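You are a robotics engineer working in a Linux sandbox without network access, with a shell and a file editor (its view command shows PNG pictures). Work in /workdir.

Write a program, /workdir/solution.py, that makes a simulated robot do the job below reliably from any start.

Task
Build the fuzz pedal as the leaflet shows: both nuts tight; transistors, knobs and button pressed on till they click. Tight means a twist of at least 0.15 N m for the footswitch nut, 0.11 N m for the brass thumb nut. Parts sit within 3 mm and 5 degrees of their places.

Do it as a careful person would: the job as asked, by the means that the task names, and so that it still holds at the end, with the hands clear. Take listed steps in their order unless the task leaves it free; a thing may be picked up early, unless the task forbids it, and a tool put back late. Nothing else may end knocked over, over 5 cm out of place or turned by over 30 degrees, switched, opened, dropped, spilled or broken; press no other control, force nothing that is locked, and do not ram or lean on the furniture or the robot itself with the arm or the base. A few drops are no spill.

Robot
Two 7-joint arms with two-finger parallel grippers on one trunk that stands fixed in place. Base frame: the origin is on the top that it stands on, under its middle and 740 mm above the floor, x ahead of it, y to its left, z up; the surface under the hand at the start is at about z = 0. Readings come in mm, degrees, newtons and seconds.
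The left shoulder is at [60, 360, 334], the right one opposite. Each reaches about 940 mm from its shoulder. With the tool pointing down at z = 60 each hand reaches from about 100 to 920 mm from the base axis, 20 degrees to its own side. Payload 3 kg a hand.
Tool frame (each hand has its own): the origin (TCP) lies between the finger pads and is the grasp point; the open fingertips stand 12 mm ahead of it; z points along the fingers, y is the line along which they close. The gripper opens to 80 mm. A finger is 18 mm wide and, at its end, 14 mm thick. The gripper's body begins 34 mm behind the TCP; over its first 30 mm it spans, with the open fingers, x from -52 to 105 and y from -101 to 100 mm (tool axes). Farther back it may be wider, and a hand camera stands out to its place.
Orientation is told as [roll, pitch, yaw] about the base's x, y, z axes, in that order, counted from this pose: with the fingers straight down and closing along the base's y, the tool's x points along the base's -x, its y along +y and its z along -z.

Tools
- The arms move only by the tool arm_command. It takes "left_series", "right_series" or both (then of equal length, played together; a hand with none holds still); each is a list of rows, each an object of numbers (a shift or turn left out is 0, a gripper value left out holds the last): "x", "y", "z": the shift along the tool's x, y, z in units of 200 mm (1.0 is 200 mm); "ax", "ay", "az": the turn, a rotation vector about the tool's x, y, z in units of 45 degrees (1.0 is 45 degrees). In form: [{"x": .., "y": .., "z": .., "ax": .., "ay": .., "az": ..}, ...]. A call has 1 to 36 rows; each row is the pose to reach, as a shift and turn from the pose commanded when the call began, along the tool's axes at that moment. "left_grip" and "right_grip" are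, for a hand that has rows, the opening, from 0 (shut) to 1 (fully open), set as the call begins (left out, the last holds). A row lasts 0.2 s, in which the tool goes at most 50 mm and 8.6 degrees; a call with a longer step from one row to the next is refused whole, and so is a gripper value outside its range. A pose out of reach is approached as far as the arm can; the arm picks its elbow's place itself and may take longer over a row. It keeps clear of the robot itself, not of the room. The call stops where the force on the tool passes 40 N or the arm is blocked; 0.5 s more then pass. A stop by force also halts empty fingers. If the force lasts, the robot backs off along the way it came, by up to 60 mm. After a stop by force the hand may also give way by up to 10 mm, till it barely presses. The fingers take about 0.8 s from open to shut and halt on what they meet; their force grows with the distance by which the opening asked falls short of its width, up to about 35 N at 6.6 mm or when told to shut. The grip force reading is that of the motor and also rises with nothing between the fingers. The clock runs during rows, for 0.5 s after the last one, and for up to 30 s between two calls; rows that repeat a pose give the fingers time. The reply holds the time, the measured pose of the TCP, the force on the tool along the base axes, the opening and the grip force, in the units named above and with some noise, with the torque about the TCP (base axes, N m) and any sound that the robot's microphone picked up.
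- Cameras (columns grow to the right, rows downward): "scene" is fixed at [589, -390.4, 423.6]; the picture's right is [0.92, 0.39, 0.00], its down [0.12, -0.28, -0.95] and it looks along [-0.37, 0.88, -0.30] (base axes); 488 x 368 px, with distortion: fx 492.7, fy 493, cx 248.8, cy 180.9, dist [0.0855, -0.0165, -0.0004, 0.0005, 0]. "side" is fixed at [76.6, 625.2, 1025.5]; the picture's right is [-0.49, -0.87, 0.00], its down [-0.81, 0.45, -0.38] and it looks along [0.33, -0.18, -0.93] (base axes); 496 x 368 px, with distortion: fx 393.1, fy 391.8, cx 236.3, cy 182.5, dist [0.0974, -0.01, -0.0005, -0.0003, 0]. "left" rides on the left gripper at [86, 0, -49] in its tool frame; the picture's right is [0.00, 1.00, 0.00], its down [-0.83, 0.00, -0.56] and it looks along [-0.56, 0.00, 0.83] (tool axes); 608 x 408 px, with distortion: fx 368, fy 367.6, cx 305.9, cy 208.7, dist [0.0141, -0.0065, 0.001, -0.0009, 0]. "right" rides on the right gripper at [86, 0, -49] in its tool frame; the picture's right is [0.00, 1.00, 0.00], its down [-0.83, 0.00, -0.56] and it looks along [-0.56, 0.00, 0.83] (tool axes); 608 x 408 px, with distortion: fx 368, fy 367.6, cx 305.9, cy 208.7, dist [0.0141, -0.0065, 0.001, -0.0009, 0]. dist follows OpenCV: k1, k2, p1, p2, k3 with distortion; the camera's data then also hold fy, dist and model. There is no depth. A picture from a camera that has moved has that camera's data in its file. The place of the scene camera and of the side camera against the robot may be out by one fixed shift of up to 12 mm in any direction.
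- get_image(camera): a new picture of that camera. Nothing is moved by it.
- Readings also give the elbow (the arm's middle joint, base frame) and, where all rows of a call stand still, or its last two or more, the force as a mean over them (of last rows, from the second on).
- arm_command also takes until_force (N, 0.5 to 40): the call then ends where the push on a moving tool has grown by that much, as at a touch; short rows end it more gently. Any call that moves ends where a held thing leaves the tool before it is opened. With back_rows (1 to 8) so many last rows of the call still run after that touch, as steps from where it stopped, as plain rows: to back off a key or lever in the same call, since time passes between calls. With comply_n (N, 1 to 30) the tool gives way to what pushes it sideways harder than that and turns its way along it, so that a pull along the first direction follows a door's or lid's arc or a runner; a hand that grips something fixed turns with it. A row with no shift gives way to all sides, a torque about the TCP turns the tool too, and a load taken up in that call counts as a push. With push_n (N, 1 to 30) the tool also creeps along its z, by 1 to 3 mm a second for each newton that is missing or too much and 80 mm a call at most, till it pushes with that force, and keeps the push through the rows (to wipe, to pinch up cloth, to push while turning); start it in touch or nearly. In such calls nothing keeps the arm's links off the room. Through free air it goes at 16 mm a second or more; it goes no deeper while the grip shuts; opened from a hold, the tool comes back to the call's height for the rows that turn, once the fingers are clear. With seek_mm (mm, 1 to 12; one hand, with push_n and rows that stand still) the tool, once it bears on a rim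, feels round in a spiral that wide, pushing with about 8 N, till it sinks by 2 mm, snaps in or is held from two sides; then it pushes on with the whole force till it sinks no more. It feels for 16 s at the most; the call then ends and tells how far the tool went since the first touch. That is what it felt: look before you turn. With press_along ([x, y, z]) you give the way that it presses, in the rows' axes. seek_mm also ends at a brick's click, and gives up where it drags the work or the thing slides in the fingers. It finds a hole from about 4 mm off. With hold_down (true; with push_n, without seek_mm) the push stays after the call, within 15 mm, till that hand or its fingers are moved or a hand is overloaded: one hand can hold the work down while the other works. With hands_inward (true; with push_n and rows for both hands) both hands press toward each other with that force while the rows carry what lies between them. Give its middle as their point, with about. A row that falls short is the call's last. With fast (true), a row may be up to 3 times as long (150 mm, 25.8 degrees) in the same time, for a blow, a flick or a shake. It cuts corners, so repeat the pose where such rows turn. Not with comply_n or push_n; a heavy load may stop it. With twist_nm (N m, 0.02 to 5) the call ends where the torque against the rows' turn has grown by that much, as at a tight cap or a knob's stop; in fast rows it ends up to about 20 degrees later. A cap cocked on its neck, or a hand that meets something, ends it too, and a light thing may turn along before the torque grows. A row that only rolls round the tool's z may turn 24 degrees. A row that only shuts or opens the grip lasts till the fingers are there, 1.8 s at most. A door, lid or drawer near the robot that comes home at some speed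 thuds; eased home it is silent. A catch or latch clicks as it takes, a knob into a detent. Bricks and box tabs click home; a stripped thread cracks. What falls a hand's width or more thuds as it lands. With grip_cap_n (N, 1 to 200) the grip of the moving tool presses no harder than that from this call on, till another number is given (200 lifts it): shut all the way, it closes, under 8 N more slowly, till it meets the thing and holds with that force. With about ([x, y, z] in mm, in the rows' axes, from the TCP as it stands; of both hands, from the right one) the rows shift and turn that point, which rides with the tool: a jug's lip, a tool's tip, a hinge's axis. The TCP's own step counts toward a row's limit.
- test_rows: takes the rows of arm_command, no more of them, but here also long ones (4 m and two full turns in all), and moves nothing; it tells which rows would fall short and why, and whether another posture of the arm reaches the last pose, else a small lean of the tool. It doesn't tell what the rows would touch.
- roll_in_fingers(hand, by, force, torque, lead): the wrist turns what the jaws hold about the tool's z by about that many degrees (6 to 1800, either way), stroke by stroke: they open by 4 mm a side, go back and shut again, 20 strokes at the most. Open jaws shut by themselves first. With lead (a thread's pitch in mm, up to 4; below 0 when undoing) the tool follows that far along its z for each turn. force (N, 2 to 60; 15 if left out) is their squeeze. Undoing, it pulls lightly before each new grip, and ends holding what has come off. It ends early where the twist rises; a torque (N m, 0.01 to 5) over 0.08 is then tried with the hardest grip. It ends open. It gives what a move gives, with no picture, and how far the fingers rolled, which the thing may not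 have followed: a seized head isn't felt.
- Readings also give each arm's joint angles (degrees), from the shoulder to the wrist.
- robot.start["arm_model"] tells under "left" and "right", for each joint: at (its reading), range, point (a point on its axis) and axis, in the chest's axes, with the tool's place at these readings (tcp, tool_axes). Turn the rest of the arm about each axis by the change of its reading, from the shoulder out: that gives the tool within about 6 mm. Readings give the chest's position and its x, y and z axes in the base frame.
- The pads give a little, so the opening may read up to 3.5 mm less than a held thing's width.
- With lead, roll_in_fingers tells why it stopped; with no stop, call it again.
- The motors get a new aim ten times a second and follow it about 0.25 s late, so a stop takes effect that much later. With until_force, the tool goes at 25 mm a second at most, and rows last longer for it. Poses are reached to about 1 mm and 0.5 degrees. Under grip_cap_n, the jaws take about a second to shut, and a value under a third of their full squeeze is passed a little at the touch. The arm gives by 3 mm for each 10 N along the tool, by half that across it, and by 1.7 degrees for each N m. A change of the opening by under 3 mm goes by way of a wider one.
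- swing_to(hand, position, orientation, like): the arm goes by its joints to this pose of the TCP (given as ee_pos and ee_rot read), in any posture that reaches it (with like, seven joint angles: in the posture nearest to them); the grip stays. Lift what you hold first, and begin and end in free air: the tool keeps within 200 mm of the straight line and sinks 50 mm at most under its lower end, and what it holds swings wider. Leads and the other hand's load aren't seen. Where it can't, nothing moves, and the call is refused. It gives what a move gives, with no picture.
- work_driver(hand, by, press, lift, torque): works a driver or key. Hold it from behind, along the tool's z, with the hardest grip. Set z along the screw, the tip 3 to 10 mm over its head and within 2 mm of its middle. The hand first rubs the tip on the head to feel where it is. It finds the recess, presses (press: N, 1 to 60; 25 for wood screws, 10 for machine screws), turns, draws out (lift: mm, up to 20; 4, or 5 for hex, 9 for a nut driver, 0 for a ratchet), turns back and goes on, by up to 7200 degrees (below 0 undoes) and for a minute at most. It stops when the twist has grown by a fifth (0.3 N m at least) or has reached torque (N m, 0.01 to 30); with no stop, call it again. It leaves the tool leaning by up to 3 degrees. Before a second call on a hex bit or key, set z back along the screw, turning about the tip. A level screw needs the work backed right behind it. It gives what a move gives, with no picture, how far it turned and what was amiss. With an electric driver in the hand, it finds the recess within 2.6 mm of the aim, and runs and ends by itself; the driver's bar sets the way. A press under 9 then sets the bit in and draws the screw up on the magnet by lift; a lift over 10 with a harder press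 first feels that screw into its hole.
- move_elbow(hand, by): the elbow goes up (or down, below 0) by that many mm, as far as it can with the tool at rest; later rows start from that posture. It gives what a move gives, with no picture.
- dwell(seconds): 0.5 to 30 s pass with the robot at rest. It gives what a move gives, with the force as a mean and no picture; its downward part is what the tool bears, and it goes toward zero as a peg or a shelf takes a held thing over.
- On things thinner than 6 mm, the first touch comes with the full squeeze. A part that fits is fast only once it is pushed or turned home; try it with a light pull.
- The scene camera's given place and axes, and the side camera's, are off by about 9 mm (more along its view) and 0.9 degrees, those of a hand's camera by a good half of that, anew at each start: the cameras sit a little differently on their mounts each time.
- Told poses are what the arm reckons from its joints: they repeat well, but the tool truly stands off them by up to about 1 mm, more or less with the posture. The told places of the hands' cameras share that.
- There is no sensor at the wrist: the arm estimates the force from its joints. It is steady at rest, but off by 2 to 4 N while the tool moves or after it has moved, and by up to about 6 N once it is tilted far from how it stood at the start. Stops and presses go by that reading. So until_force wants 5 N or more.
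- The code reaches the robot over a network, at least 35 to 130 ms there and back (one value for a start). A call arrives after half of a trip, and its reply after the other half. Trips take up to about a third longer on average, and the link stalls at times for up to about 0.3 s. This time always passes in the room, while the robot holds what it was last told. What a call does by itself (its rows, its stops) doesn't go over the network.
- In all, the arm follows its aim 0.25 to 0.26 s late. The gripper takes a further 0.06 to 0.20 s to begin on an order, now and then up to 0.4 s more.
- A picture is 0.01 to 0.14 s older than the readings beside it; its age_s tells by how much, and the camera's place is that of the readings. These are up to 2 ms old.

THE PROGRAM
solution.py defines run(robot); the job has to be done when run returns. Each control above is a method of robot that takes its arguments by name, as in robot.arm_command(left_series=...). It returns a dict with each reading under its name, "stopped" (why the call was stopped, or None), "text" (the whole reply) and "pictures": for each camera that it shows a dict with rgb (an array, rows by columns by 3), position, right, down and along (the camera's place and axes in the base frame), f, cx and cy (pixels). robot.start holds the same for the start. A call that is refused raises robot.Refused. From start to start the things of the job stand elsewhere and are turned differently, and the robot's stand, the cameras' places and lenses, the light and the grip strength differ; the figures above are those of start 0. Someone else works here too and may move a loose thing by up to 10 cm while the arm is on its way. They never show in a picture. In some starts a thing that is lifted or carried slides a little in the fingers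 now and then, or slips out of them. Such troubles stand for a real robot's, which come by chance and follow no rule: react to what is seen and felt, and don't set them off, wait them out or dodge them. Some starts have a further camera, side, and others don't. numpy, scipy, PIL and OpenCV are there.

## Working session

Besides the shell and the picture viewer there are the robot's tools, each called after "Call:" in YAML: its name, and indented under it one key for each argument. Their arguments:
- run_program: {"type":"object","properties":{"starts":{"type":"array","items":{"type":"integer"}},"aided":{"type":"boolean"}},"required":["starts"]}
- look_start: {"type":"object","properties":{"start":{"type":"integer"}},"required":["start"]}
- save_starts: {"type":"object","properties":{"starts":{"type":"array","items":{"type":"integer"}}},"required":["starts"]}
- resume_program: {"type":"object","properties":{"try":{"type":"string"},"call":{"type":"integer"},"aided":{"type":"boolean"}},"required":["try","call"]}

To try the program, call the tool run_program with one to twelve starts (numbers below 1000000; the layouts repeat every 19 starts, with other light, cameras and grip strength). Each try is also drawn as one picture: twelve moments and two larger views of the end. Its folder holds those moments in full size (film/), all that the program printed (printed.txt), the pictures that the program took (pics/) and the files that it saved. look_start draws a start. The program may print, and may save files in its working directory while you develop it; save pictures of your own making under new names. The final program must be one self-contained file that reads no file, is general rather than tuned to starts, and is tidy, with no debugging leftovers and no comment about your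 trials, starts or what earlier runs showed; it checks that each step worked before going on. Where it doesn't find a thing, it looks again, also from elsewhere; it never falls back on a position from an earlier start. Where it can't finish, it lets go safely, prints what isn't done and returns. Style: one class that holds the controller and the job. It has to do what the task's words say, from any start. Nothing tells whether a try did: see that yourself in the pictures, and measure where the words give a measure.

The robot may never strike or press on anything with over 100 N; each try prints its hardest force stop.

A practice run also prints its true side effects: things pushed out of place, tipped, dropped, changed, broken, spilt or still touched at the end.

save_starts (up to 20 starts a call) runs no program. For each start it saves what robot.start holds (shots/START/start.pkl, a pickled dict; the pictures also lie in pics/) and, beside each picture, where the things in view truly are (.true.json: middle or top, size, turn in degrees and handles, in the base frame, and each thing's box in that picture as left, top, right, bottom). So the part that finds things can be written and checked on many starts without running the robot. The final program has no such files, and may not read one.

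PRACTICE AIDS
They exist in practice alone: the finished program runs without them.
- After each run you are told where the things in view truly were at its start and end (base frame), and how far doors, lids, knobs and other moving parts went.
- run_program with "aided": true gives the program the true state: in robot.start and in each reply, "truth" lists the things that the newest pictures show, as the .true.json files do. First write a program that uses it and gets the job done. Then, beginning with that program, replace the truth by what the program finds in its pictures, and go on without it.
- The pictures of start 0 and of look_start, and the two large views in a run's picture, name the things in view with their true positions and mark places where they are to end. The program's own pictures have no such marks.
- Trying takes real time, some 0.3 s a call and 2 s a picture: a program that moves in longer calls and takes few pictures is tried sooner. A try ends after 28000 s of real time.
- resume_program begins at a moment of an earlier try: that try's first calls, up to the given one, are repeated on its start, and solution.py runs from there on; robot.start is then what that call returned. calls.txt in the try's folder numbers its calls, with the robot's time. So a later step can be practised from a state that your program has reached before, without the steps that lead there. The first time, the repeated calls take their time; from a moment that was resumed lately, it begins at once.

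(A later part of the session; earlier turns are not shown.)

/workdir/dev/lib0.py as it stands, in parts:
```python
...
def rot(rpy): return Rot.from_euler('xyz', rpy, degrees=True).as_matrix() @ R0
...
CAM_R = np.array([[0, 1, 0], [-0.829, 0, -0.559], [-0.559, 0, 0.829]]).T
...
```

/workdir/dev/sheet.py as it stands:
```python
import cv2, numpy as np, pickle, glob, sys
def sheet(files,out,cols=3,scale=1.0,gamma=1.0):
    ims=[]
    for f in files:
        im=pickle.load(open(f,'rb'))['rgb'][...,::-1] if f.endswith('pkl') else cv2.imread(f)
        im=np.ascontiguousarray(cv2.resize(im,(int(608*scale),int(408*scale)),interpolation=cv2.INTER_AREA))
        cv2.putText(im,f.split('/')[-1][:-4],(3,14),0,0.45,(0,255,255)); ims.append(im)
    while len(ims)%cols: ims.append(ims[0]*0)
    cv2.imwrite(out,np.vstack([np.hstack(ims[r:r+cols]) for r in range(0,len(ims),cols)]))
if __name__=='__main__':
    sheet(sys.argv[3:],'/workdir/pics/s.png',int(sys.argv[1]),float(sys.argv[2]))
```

View /workdir/pics/s.png

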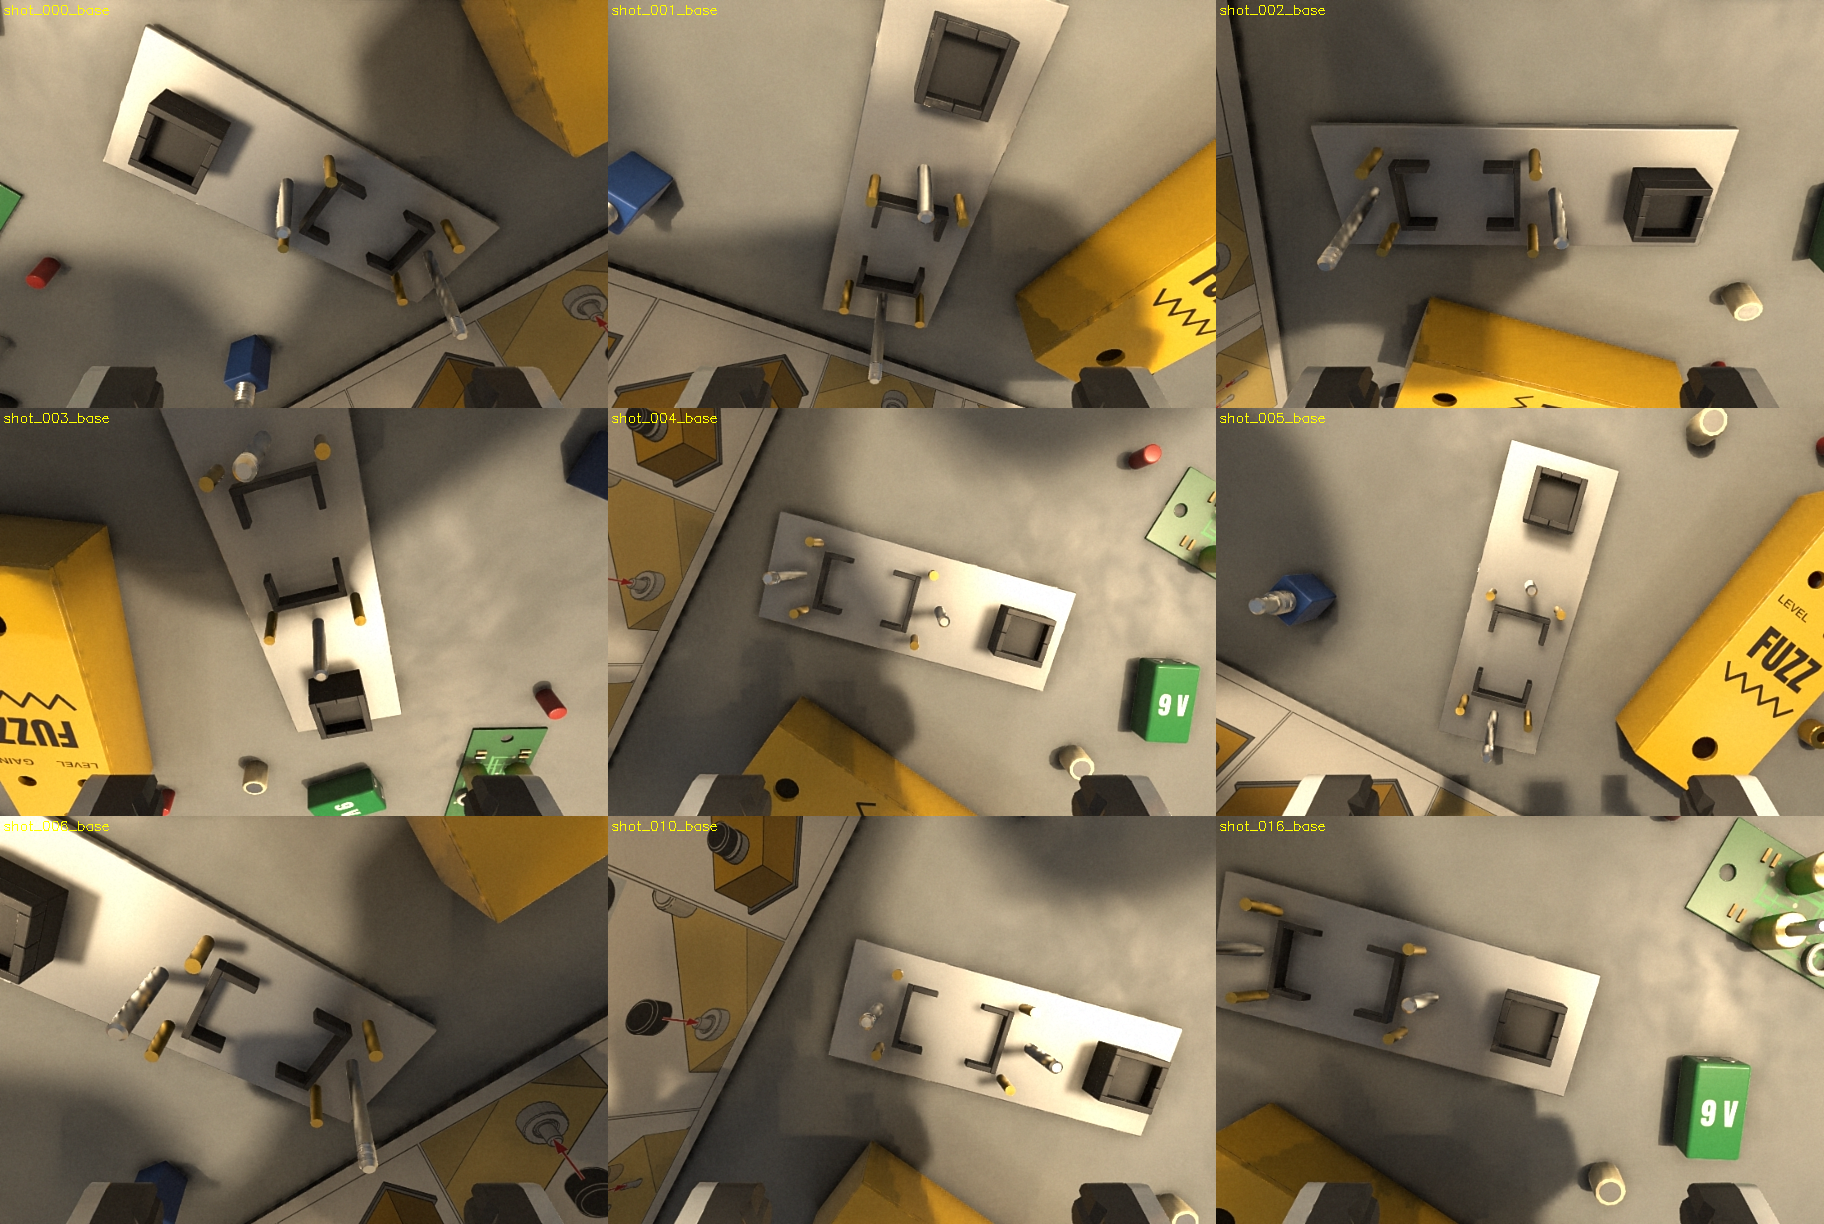

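```bash
cd /workdir; R=runs/005_start7; python3 dev/sheet.py 3 1 $R/shot_019* $R/shot_02[2578]* $R/shot_029* $R/shot_031* $R/shot_034* $R/shot_055*
cat > /tmp/a.py <<'E'
exec(open('dev/lib0.py').read())
for i in range(19):
    s=pickle.load(open(f'shots/{i}/start.pkl','rb'))
    o=[]
    for h in('left','right'):
        p=s['pictures'][h]; R=rot(s[h+'_ee_rot'])
        o+=[R.T@(p['position']-s[h+'_ee_pos']),R.T@p['along'],p['f'],p['cx'],p['cy']]
    print(i,*o, s['pictures']['scene']['position'], s['pictures']['scene']['f'],s['pictures']['side']['position'])
E
python3 /tmp/a.py
```

```text
0 [ 86.19   0.91 -49.65] [-0.56  0.    0.83] 368.0 305.9 208.7 [ 86.69  -0.69 -50.45] [-0.56 -0.    0.83] 368.0 305.9 208.7 [ 589.  -390.4  423.6] 492.7 [  76.6  625.2 1025.5]
1 [ 86.4   -1.05 -50.  ] [-0.56  0.    0.83] 368.0 305.9 208.7 [ 85.5   -0.14 -51.  ] [-0.56  0.    0.83] 368.0 305.9 208.7 [ 438.  -452.1  667.8] 441.5 [-272.7 -397.2  403.7]
2 [ 85.4   1.  -50.1] [-0.56 -0.    0.83] 368.0 305.9 208.7 [ 86.7    0.21 -50.9 ] [-0.56 -0.    0.83] 368.0 305.9 208.7 [278.  110.2 961.9] 492.7 [-203.4 -276.2  505.7]
3 [ 86.6  -0.8 -50. ] [-0.56  0.    0.83] 368.0 305.9 208.7 [ 85.3   -0.05 -50.9 ] [-0.56  0.    0.83] 368.0 305.9 208.7 [ 99.8  27.6 930.1] 492.7 [ 301.2 -582.3  303.8]
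4 [ 86.89  -0.81 -49.65] [-0.56  0.    0.83] 368.0 305.9 208.7 [ 85.7  -0.3 -51.3] [-0.56  0.    0.83] 368.0 305.9 208.7 [131.3 125.2 969.9] 475.2 [ 221.8 -596.   383.1]
5 [ 84.71  -0.9  -50.05] [-0.56  0.    0.83] 368.0 305.9 208.7 [ 85.69   1.14 -51.55] [-0.56 -0.    0.83] 368.0 305.9 208.7 [ 509.9 -530.6  635.7] 492.7 [  74.8 -104.5  975.7]
6 [ 84.91   0.7  -50.05] [-0.56 -0.    0.83] 368.0 305.9 208.7 [ 86.6   0.6 -51.3] [-0.56 -0.    0.83] 368.0 305.9 208.7 [129.1  58.  950.5] 492.7 [ 430.5 -582.3  421.1]
7 [ 85.1  -0.1 -49.7] [-0.56  0.    0.83] 368.0 305.9 208.7 [ 86.2    0.65 -50.8 ] [-0.56  0.    0.83] 368.0 305.9 208.7 [ 49.7 108.3 917.4] 492.7 [ 598.7 -491.1  442.4]
8 [ 85.3  -1.1 -49.5] [-0.56  0.    0.83] 368.0 305.9 208.7 [ 85.8   0.6 -50.7] [-0.56  0.    0.83] 368.0 305.9 208.7 [ 88.1   5.  896.2] 452.3 [ 416.6 -562.1  439. ]
9 [ 85.39  -0.96 -49.95] [-0.56  0.    0.83] 368.0 305.9 208.7 [ 85.4   0.3 -51.3] [-0.56  0.    0.83] 368.0 305.9 208.7 [120.7 -63.5 916.3] 427.7 [-275.9 -381.4  306.9]
10 [ 87.2   -0.25 -50.  ] [-0.56  0.    0.83] 368.0 305.9 208.7 [ 85.5  -0.7 -50.8] [-0.56  0.    0.83] 368.0 305.9 208.7 [-143.3 -306.   707.8] 461.4 [ 512.5 -550.4  360.8]
11 [ 86.    1.5 -50.3] [-0.56 -0.    0.83] 368.0 305.9 208.7 [ 86.8  -0.5 -51. ] [-0.56 -0.    0.83] 368.0 305.9 208.7 [ 475.5 -463.5  592.7] 440.9 [-268.6 -436.9  318.3]
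12 [ 87.2  -0.1 -49.8] [-0.56 -0.    0.83] 368.0 305.9 208.7 [ 85.8  -0.7 -51.4] [-0.56 -0.    0.83] 368.0 305.9 208.7 [299.1  35.  959.9] 492.7 [-279.9 -313.5  997.1]
13 [ 86.9  -0.4 -49.7] [-0.56 -0.    0.83] 368.0 305.9 208.7 [ 85.7  -0.7 -50.4] [-0.56 -0.    0.83] 368.0 305.9 208.7 [-143.8 -263.1  654.5] 476.8 [ 511.8 -552.5  325. ]
14 [ 85.18  -0.8  -50.1 ] [-0.56  0.    0.83] 368.0 305.9 208.7 [ 85.9    0.84 -51.2 ] [-0.56 -0.    0.83] 368.0 305.9 208.7 [ -4.1  23.7 959.3] 492.7 [ 479.5 -602.1  451.1]
15 [ 85.6   0.7 -49.7] [-0.56  0.    0.83] 368.0 305.9 208.7 [ 86.5  -0.1 -50.6] [-0.56 -0.    0.83] 368.0 305.9 208.7 [287.9  10.3 993.6] 492.7 [-144.4 -367.4  606.5]
16 [ 86.9  -1.1 -50.1] [-0.56  0.    0.83] 368.0 305.9 208.7 [ 85.2  -0.6 -51.2] [-0.56  0.    0.83] 368.0 305.9 208.7 [ 385.5 -450.   726.5] 492.7 [-333.6 -400.8  424. ]
17 [ 85.1   0.4 -49.5] [-0.56  0.    0.83] 368.0 305.9 208.7 [ 86.5   0.7 -50.8] [-0.56 -0.    0.83] 368.0 305.9 208.7 [186.2 105.  949.8] 477.2 [-280.3 -427.   908.5]
18 [ 86.6   0.8 -49.7] [-0.56 -0.    0.83] 368.0 305.9 208.7 [ 86.2  -0.4 -50.6] [-0.56  0.    0.83] 368.0 305.9 208.7 [ 549.5  -13.9 1249.5] 492.7 [-411.7 -632.7  426.8]
```

View /workdir/pics/s.png

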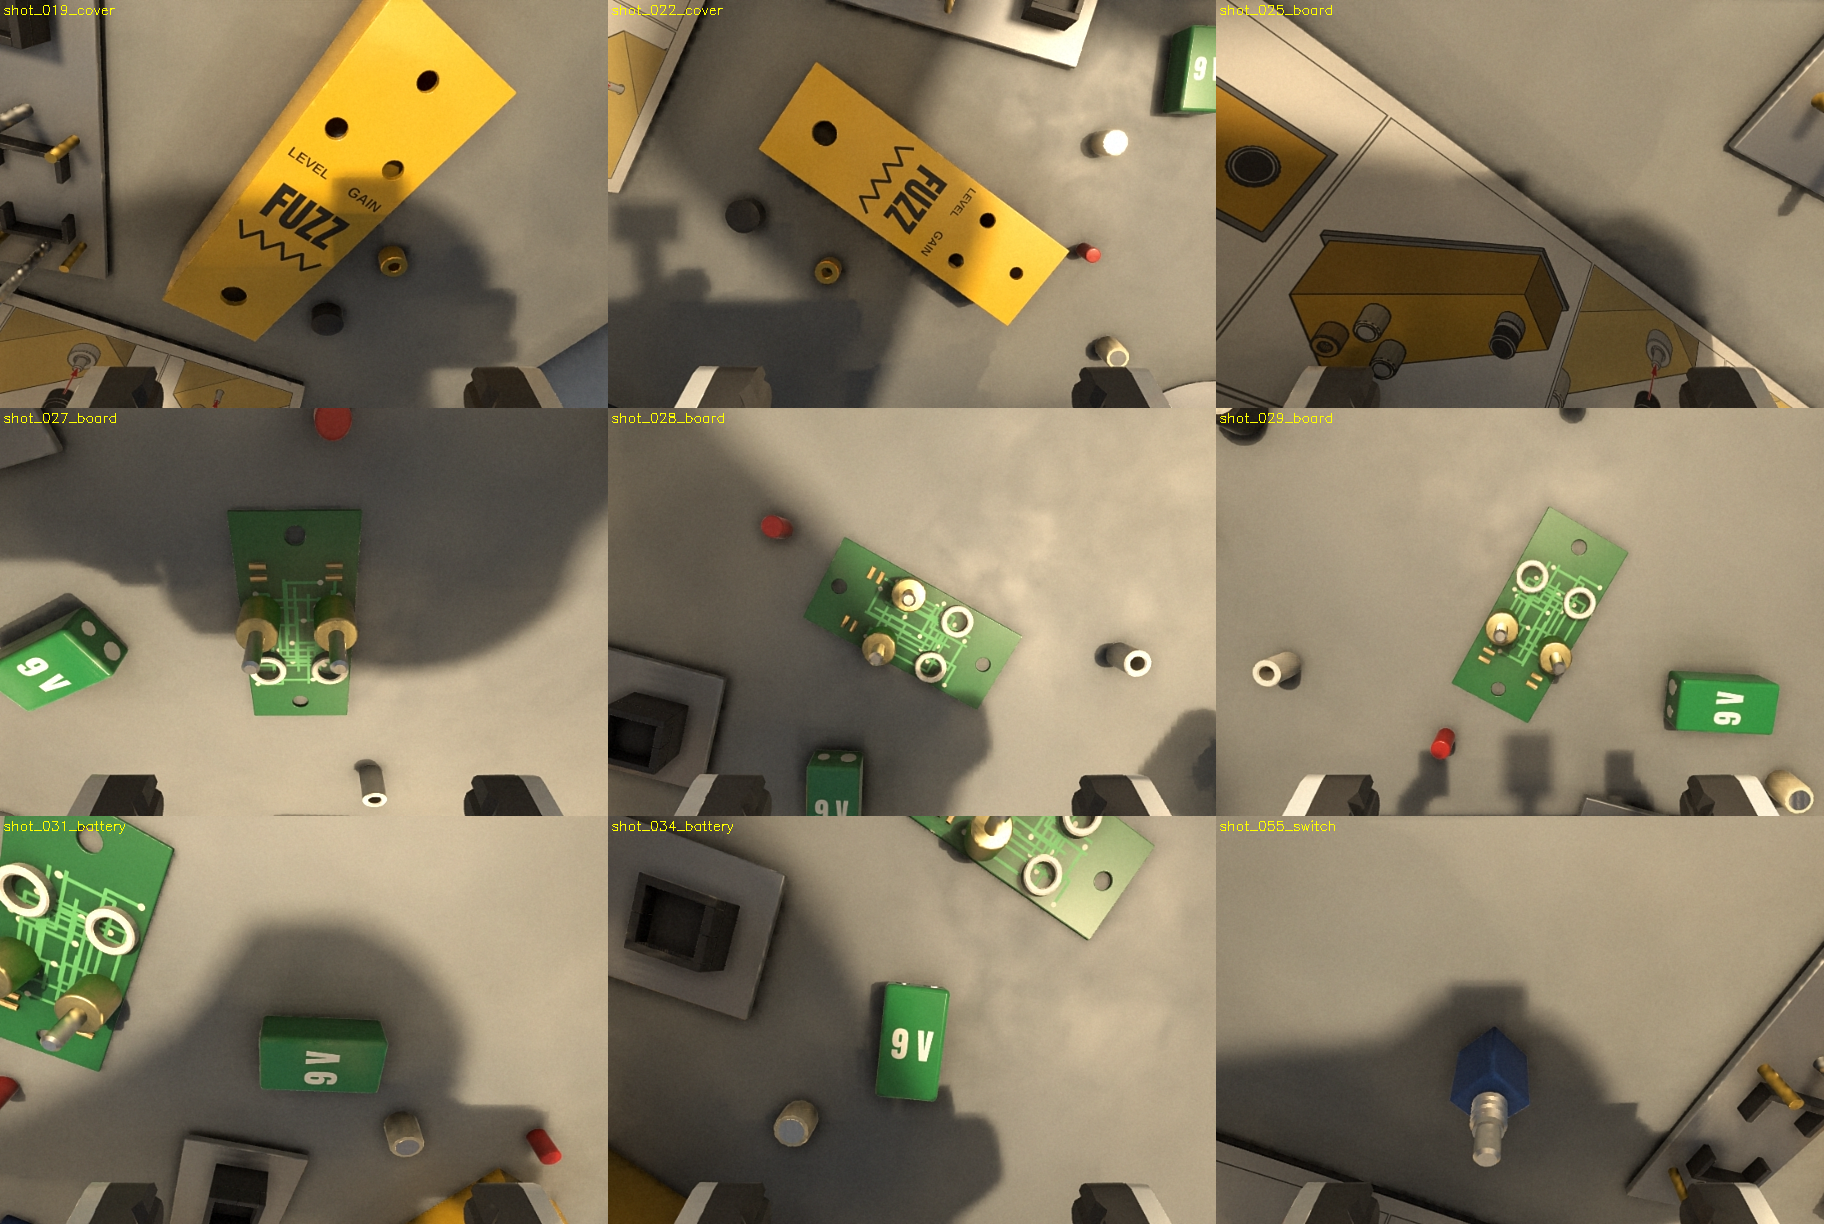

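```bash
cd /workdir; cat > dev/ba.py <<'E'
exec(open('/workdir/dev/lib0.py').read())
import glob
from scipy.optimize import least_squares
def load(run, sel=None):
    fs=sorted(glob.glob(f'/workdir/runs/{run}/shot_*.pkl'))
    return {int(f.split('shot_')[1][:3]):pickle.load(open(f,'rb')) for f in fs}
def K(p): return np.array([[p['f'],0,p['cx']],[0,p['fy'],p['cy']],[0,0,1]])
def told(p): return np.array(p['position']), Rot.from_matrix(np.array([p['right'],p['down'],p['along']]).T).as_matrix()
def fixed(p,he):
    c,R=told(p); return c+R@he[:3], R@Rot.from_rotvec(he[3:],degrees=True).as_matrix()
def norm(p,uv): return cv2.undistortPoints(np.array(uv,float).reshape(-1,1,2),K(p),np.array(p['dist'])).reshape(-1,2)
def proj(p,he,X):
    c,R=fixed(p,he); Y=(np.array(X,float).reshape(-1,3)-c)@R
    return cv2.projectPoints(Y,np.zeros(3),np.zeros(3),K(p),np.array(p['dist']))[0].reshape(-1,2)
def ortho(p,he,z,o,yaw,hw,hh,res):
    u,v=np.meshgrid(np.arange(-hw,hw+1e-6,res),np.arange(hh,-hh-1e-6,-res)); a=np.radians(yaw)
    X=np.stack([o[0]+u*np.cos(a)-v*np.sin(a),o[1]+u*np.sin(a)+v*np.cos(a),u*0+z],-1)
    c,R=fixed(p,he); Y=(X-c)@R; x=Y[...,0]/Y[...,2]; y=Y[...,1]/Y[...,2]; r2=x*x+y*y; k=p['dist']
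    s=1+k[0]*r2+k[1]*r2*r2
    mx=p['f']*(x*s+2*k[2]*x*y+k[3]*(r2+2*x*x))+p['cx']; my=p['fy']*(y*s+k[2]*(r2+2*y*y)+2*k[3]*x*y)+p['cy']
    mx[(Y[...,2]<=0)|(r2>1.5)]=-9
    return cv2.remap(p['rgb'],mx.astype(np.float32),my.astype(np.float32),cv2.INTER_CUBIC),mx,my
if __name__=='__main__':
    S=load('005_start7')
    for i in list(range(0,60,5))+[100,101,102,105]:
        p=S[i]; h='right' if i<100 else 'left'; R=rot(p['last'][h+'_ee_rot']); c,Rc=told(p)
        print(i,R.T@(c-p['last'][h+'_ee_pos']), Rot.from_matrix(CAM_R.T@R.T@Rc).as_rotvec(degrees=True), p['last'][h+'_ee_pos'],p['last'][h+'_ee_rot'])
    # cover holes + board holes as dark blobs
    for i in range(18,24):
        im=S[i]['rgb'].astype(float); hsv=cv2.cvtColor(S[i]['rgb'],cv2.COLOR_RGB2HSV)
        m=((hsv[...,1]>150)&(hsv[...,0]>12)&(hsv[...,0]<30)&(hsv[...,2]>60)).astype(np.uint8)
        cs,hi=cv2.findContours(m,cv2.RETR_CCOMP,cv2.CHAIN_APPROX_NONE)
        print(i,[np.round(np.r_[e[0],e[1]],1).tolist() for c,h in zip(cs,hi[0]) if h[3]>=0 and len(c)>25 for e in [cv2.fitEllipse(c)] if abs(cv2.contourArea(c)/(np.pi/4*e[1][0]*e[1][1])-1)<0.03])
E
python3 dev/ba.py
```

```text
0 [ 86.66   0.38 -50.8 ] [-0.28  0.04 -0.06] [395.3, 163.1, 110.4] [0.0, 0.2, -44.7]
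5 [ 86.74   0.51 -50.58] [-0.3  -0.03 -0.11] [426.3, 181.3, 147.6] [0.1, 24.9, 30.2]
10 [ 86.31  -0.15 -51.11] [-0.16 -0.01 -0.09] [425.5, 206.8, 122.7] [0.2, 24.7, 120.1]
15 [ 85.74  -0.54 -50.95] [-0.23  0.03 -0.03] [337.5, 147.5, 80.2] [-0.1, -0.3, -179.9]
20 [ 85.28   0.2  -51.  ] [-0.16  0.01 -0.02] [346.5, 288.5, 130.0] [0.1, -0.2, 105.2]
25 [ 85.46   0.24 -50.9 ] [-0.16  0.09 -0.08] [560.5, 123.8, 90.0] [-3.1, -1.8, 40.3]
30 [ 86.47   0.39 -50.95] [-0.21  0.08 -0.06] [237.1, 130.7, 83.0] [-0.3, 0.7, -43.9]
35 [ 86.98   0.87 -50.81] [-0.2   0.01 -0.  ] [269.5, 150.5, 89.3] [2.0, 26.1, 35.1]
40 [ 86.11  -0.07 -51.02] [-0.18 -0.05 -0.09] [236.3, 221.8, 86.6] [1.4, 23.2, 124.7]
45 [ 86.01  -0.4  -50.83] [-0.15  0.01 -0.03] [340.1, 28.6, 77.4] [-1.0, -2.0, -175.5]
50 [ 85.21  -0.06 -50.72] [-0.22 -0.02 -0.1 ] [354.5, -60.3, 75.6] [1.7, -1.4, 109.2]
55 [ 85.69   0.87 -50.91] [-0.2   0.02  0.01] [448.7, 59.0, 73.8] [1.8, 1.2, 34.4]
100 [ 85.47   0.43 -49.75] [-0.25  0.07 -0.01] [371.7, 364.1, 69.9] [0.0, -0.1, -44.9]
101 [ 85.13  -0.65 -49.6 ] [-0.22 -0.03 -0.01] [372.2, 363.9, 69.7] [0.0, 0.2, 30.2]
102 [ 86.44  -1.08 -49.8 ] [-0.19 -0.05 -0.05] [372.2, 363.6, 69.5] [0.1, -0.2, 104.9]
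105 [ 86.65  -1.29 -50.  ] [-0.19 -0.02 -0.02] [435.8, 357.4, 69.9] [0.1, 0.0, 105.1]
18 [[467.6, 113.0, 13.0, 16.8], [386.1, 293.9, 16.1, 25.9], [224.5, 173.3, 15.2, 21.1], [278.9, 131.0, 19.1, 22.1], [188.1, 87.7, 16.8, 22.5]]
19 [[335.9, 126.9, 19.1, 22.3], [426.6, 80.3, 17.1, 23.0]]
20 [[372.0, 257.3, 10.7, 17.7], [403.4, 209.7, 12.5, 19.3], [162.9, 160.6, 26.1, 36.6]]
21 [[151.7, 125.1, 12.1, 16.8], [332.2, 276.6, 9.3, 14.1], [273.9, 271.6, 9.7, 15.9], [336.5, 58.3, 39.5, 42.9]]
22 [[407.4, 272.4, 10.6, 11.8], [378.7, 220.0, 14.2, 15.3], [216.4, 132.8, 24.3, 26.0]]
23 [[236.2, 300.7, 9.4, 10.9], [354.5, 260.1, 13.8, 14.9], [416.5, 257.6, 10.9, 12.2], [374.5, 213.8, 14.7, 15.3], [196.0, 171.1, 23.3, 25.2]]
```

```bash
cd /workdir; cat > /tmp/a.py <<'E'
exec(open('/workdir/dev/ba.py').read().split("if __name__")[0])
S=load('005_start7')
# SIFT on table-rectified views, planar features at unknown heights, all views
sift=cv2.SIFT_create(contrastThreshold=0.02)
F={}
he=np.zeros(6)
for i in range(60):
    p=S[i]; o=np.array(p['last']['right_ee_pos'][:2])
    im,mx,my=ortho(p,he,10,o,0,130,130,0.35)
    g=cv2.cvtColor(im,cv2.COLOR_RGB2GRAY); m=((mx>6)&(mx<602)&(my>6)&(my<358)).astype(np.uint8)
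    kp,de=sift.detectAndCompute(g,m)
    xy=np.array([k.pt for k in kp],np.float32)
    uv=np.c_[cv2.remap(mx.astype(np.float32),xy[:,:1],xy[:,1:],cv2.INTER_LINEAR),cv2.remap(my.astype(np.float32),xy[:,:1],xy[:,1:],cv2.INTER_LINEAR)]
    F[i]=(uv,de,norm(p,uv),np.array([k.size for k in kp]))
pairs=[]
bf=cv2.BFMatcher()
for i in range(60):
    for j in range(i+1,60):
        if np.linalg.norm(np.array(S[i]['last']['right_ee_pos'][:2])-S[j]['last']['right_ee_pos'][:2])>120: continue
        for a,b in bf.knnMatch(F[i][1],F[j][1],k=2):
            if a.distance<0.6*b.distance and F[i][3][a.queryIdx]<14: pairs.append((i,j,*F[i][2][a.queryIdx],*F[j][2][a.trainIdx]))
P=np.array(pairs); print(len(P))
I=P[:,0].astype(int);J=P[:,1].astype(int)
def run(src):
    C=np.array([told(S[i])[0] for i in range(60)]); RR=np.array([told(S[i])[1] for i in range(60)])
    if src=='tcp': C=np.array([S[i]['last']['right_ee_pos']+RR[i]@CAM_R.T@[86,0,-50.9] for i in range(60)])
    def res(he):
        c=C+RR@he[:3]; R=RR@Rot.from_rotvec(he[3:],degrees=True).as_matrix()
        a=np.einsum('nij,nj->ni',R[I],np.c_[P[:,2:4],np.ones(len(P))]); b=np.einsum('nij,nj->ni',R[J],np.c_[P[:,4:6],np.ones(len(P))])
        n=np.cross(a,b); n/=np.linalg.norm(n,axis=1)[:,None]
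        return np.einsum('ni,ni->n',c[I]-c[J],n)
    x=np.zeros(6)
    for fs in (3,1,0.3): x=least_squares(res,x,loss='cauchy',f_scale=fs).x
    r=res(x); print(src,x,np.median(np.abs(r)),np.mean(np.abs(r)<0.3)); return x
run('tcp'); np.save('/tmp/he7.npy',run('cam'))
E
python3 /tmp/a.py
```

```text
5754
tcp [-2.27 -7.61  4.42  0.31  0.07 -0.18] 0.319616181915936 0.4874869655891554
cam [-2.48 -6.74  2.76  0.32  0.09 -0.22] 0.3276045001194472 0.48192561696211333
```

```bash
cd /workdir; cat > /tmp/a.py <<'E'
exec(open('/workdir/dev/ba.py').read().split("if __name__")[0])
S=load('005_start7'); he=np.load('/tmp/he7.npy')
def o(i,z,c,yaw,hw,hh):
    res=0.2
    im=ortho(S[i],he,z,c,yaw+90,hw,hh,res)[0][...,::-1].copy()
    im=(255*(im/255.)**0.7).astype(np.uint8)
    for u in range(-int(hw)//10*10,int(hw)+1,10):
        for v in range(-int(hh)//10*10,int(hh)+1,10):
            cv2.circle(im,(int((u+hw)/res),int((hh-v)/res)),2 if u*v==0 else 1,(0,0,255),-1)
    cv2.putText(im,f'{i} z={z}',(3,14),0,0.5,(0,255,255)); return im
T=[o(4,4,(396,163),-75,95,36),o(2,4,(396,163),-75,95,36),o(10,12,(396,163),-75,95,36),o(16,20,(396,163),-75,95,36),o(22,43,(347,288),84,95,36),o(28,2,(250,36),-88,95,36),o(29,2,(250,36),-88,95,36),o(34,18,(237,137),-152,95,36)]
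cv2.imwrite('pics/s.png',np.vstack([np.hstack(T[k:k+2]) for k in range(0,8,2)]))
E
python3 /tmp/a.py
```

```text
(no output)
```

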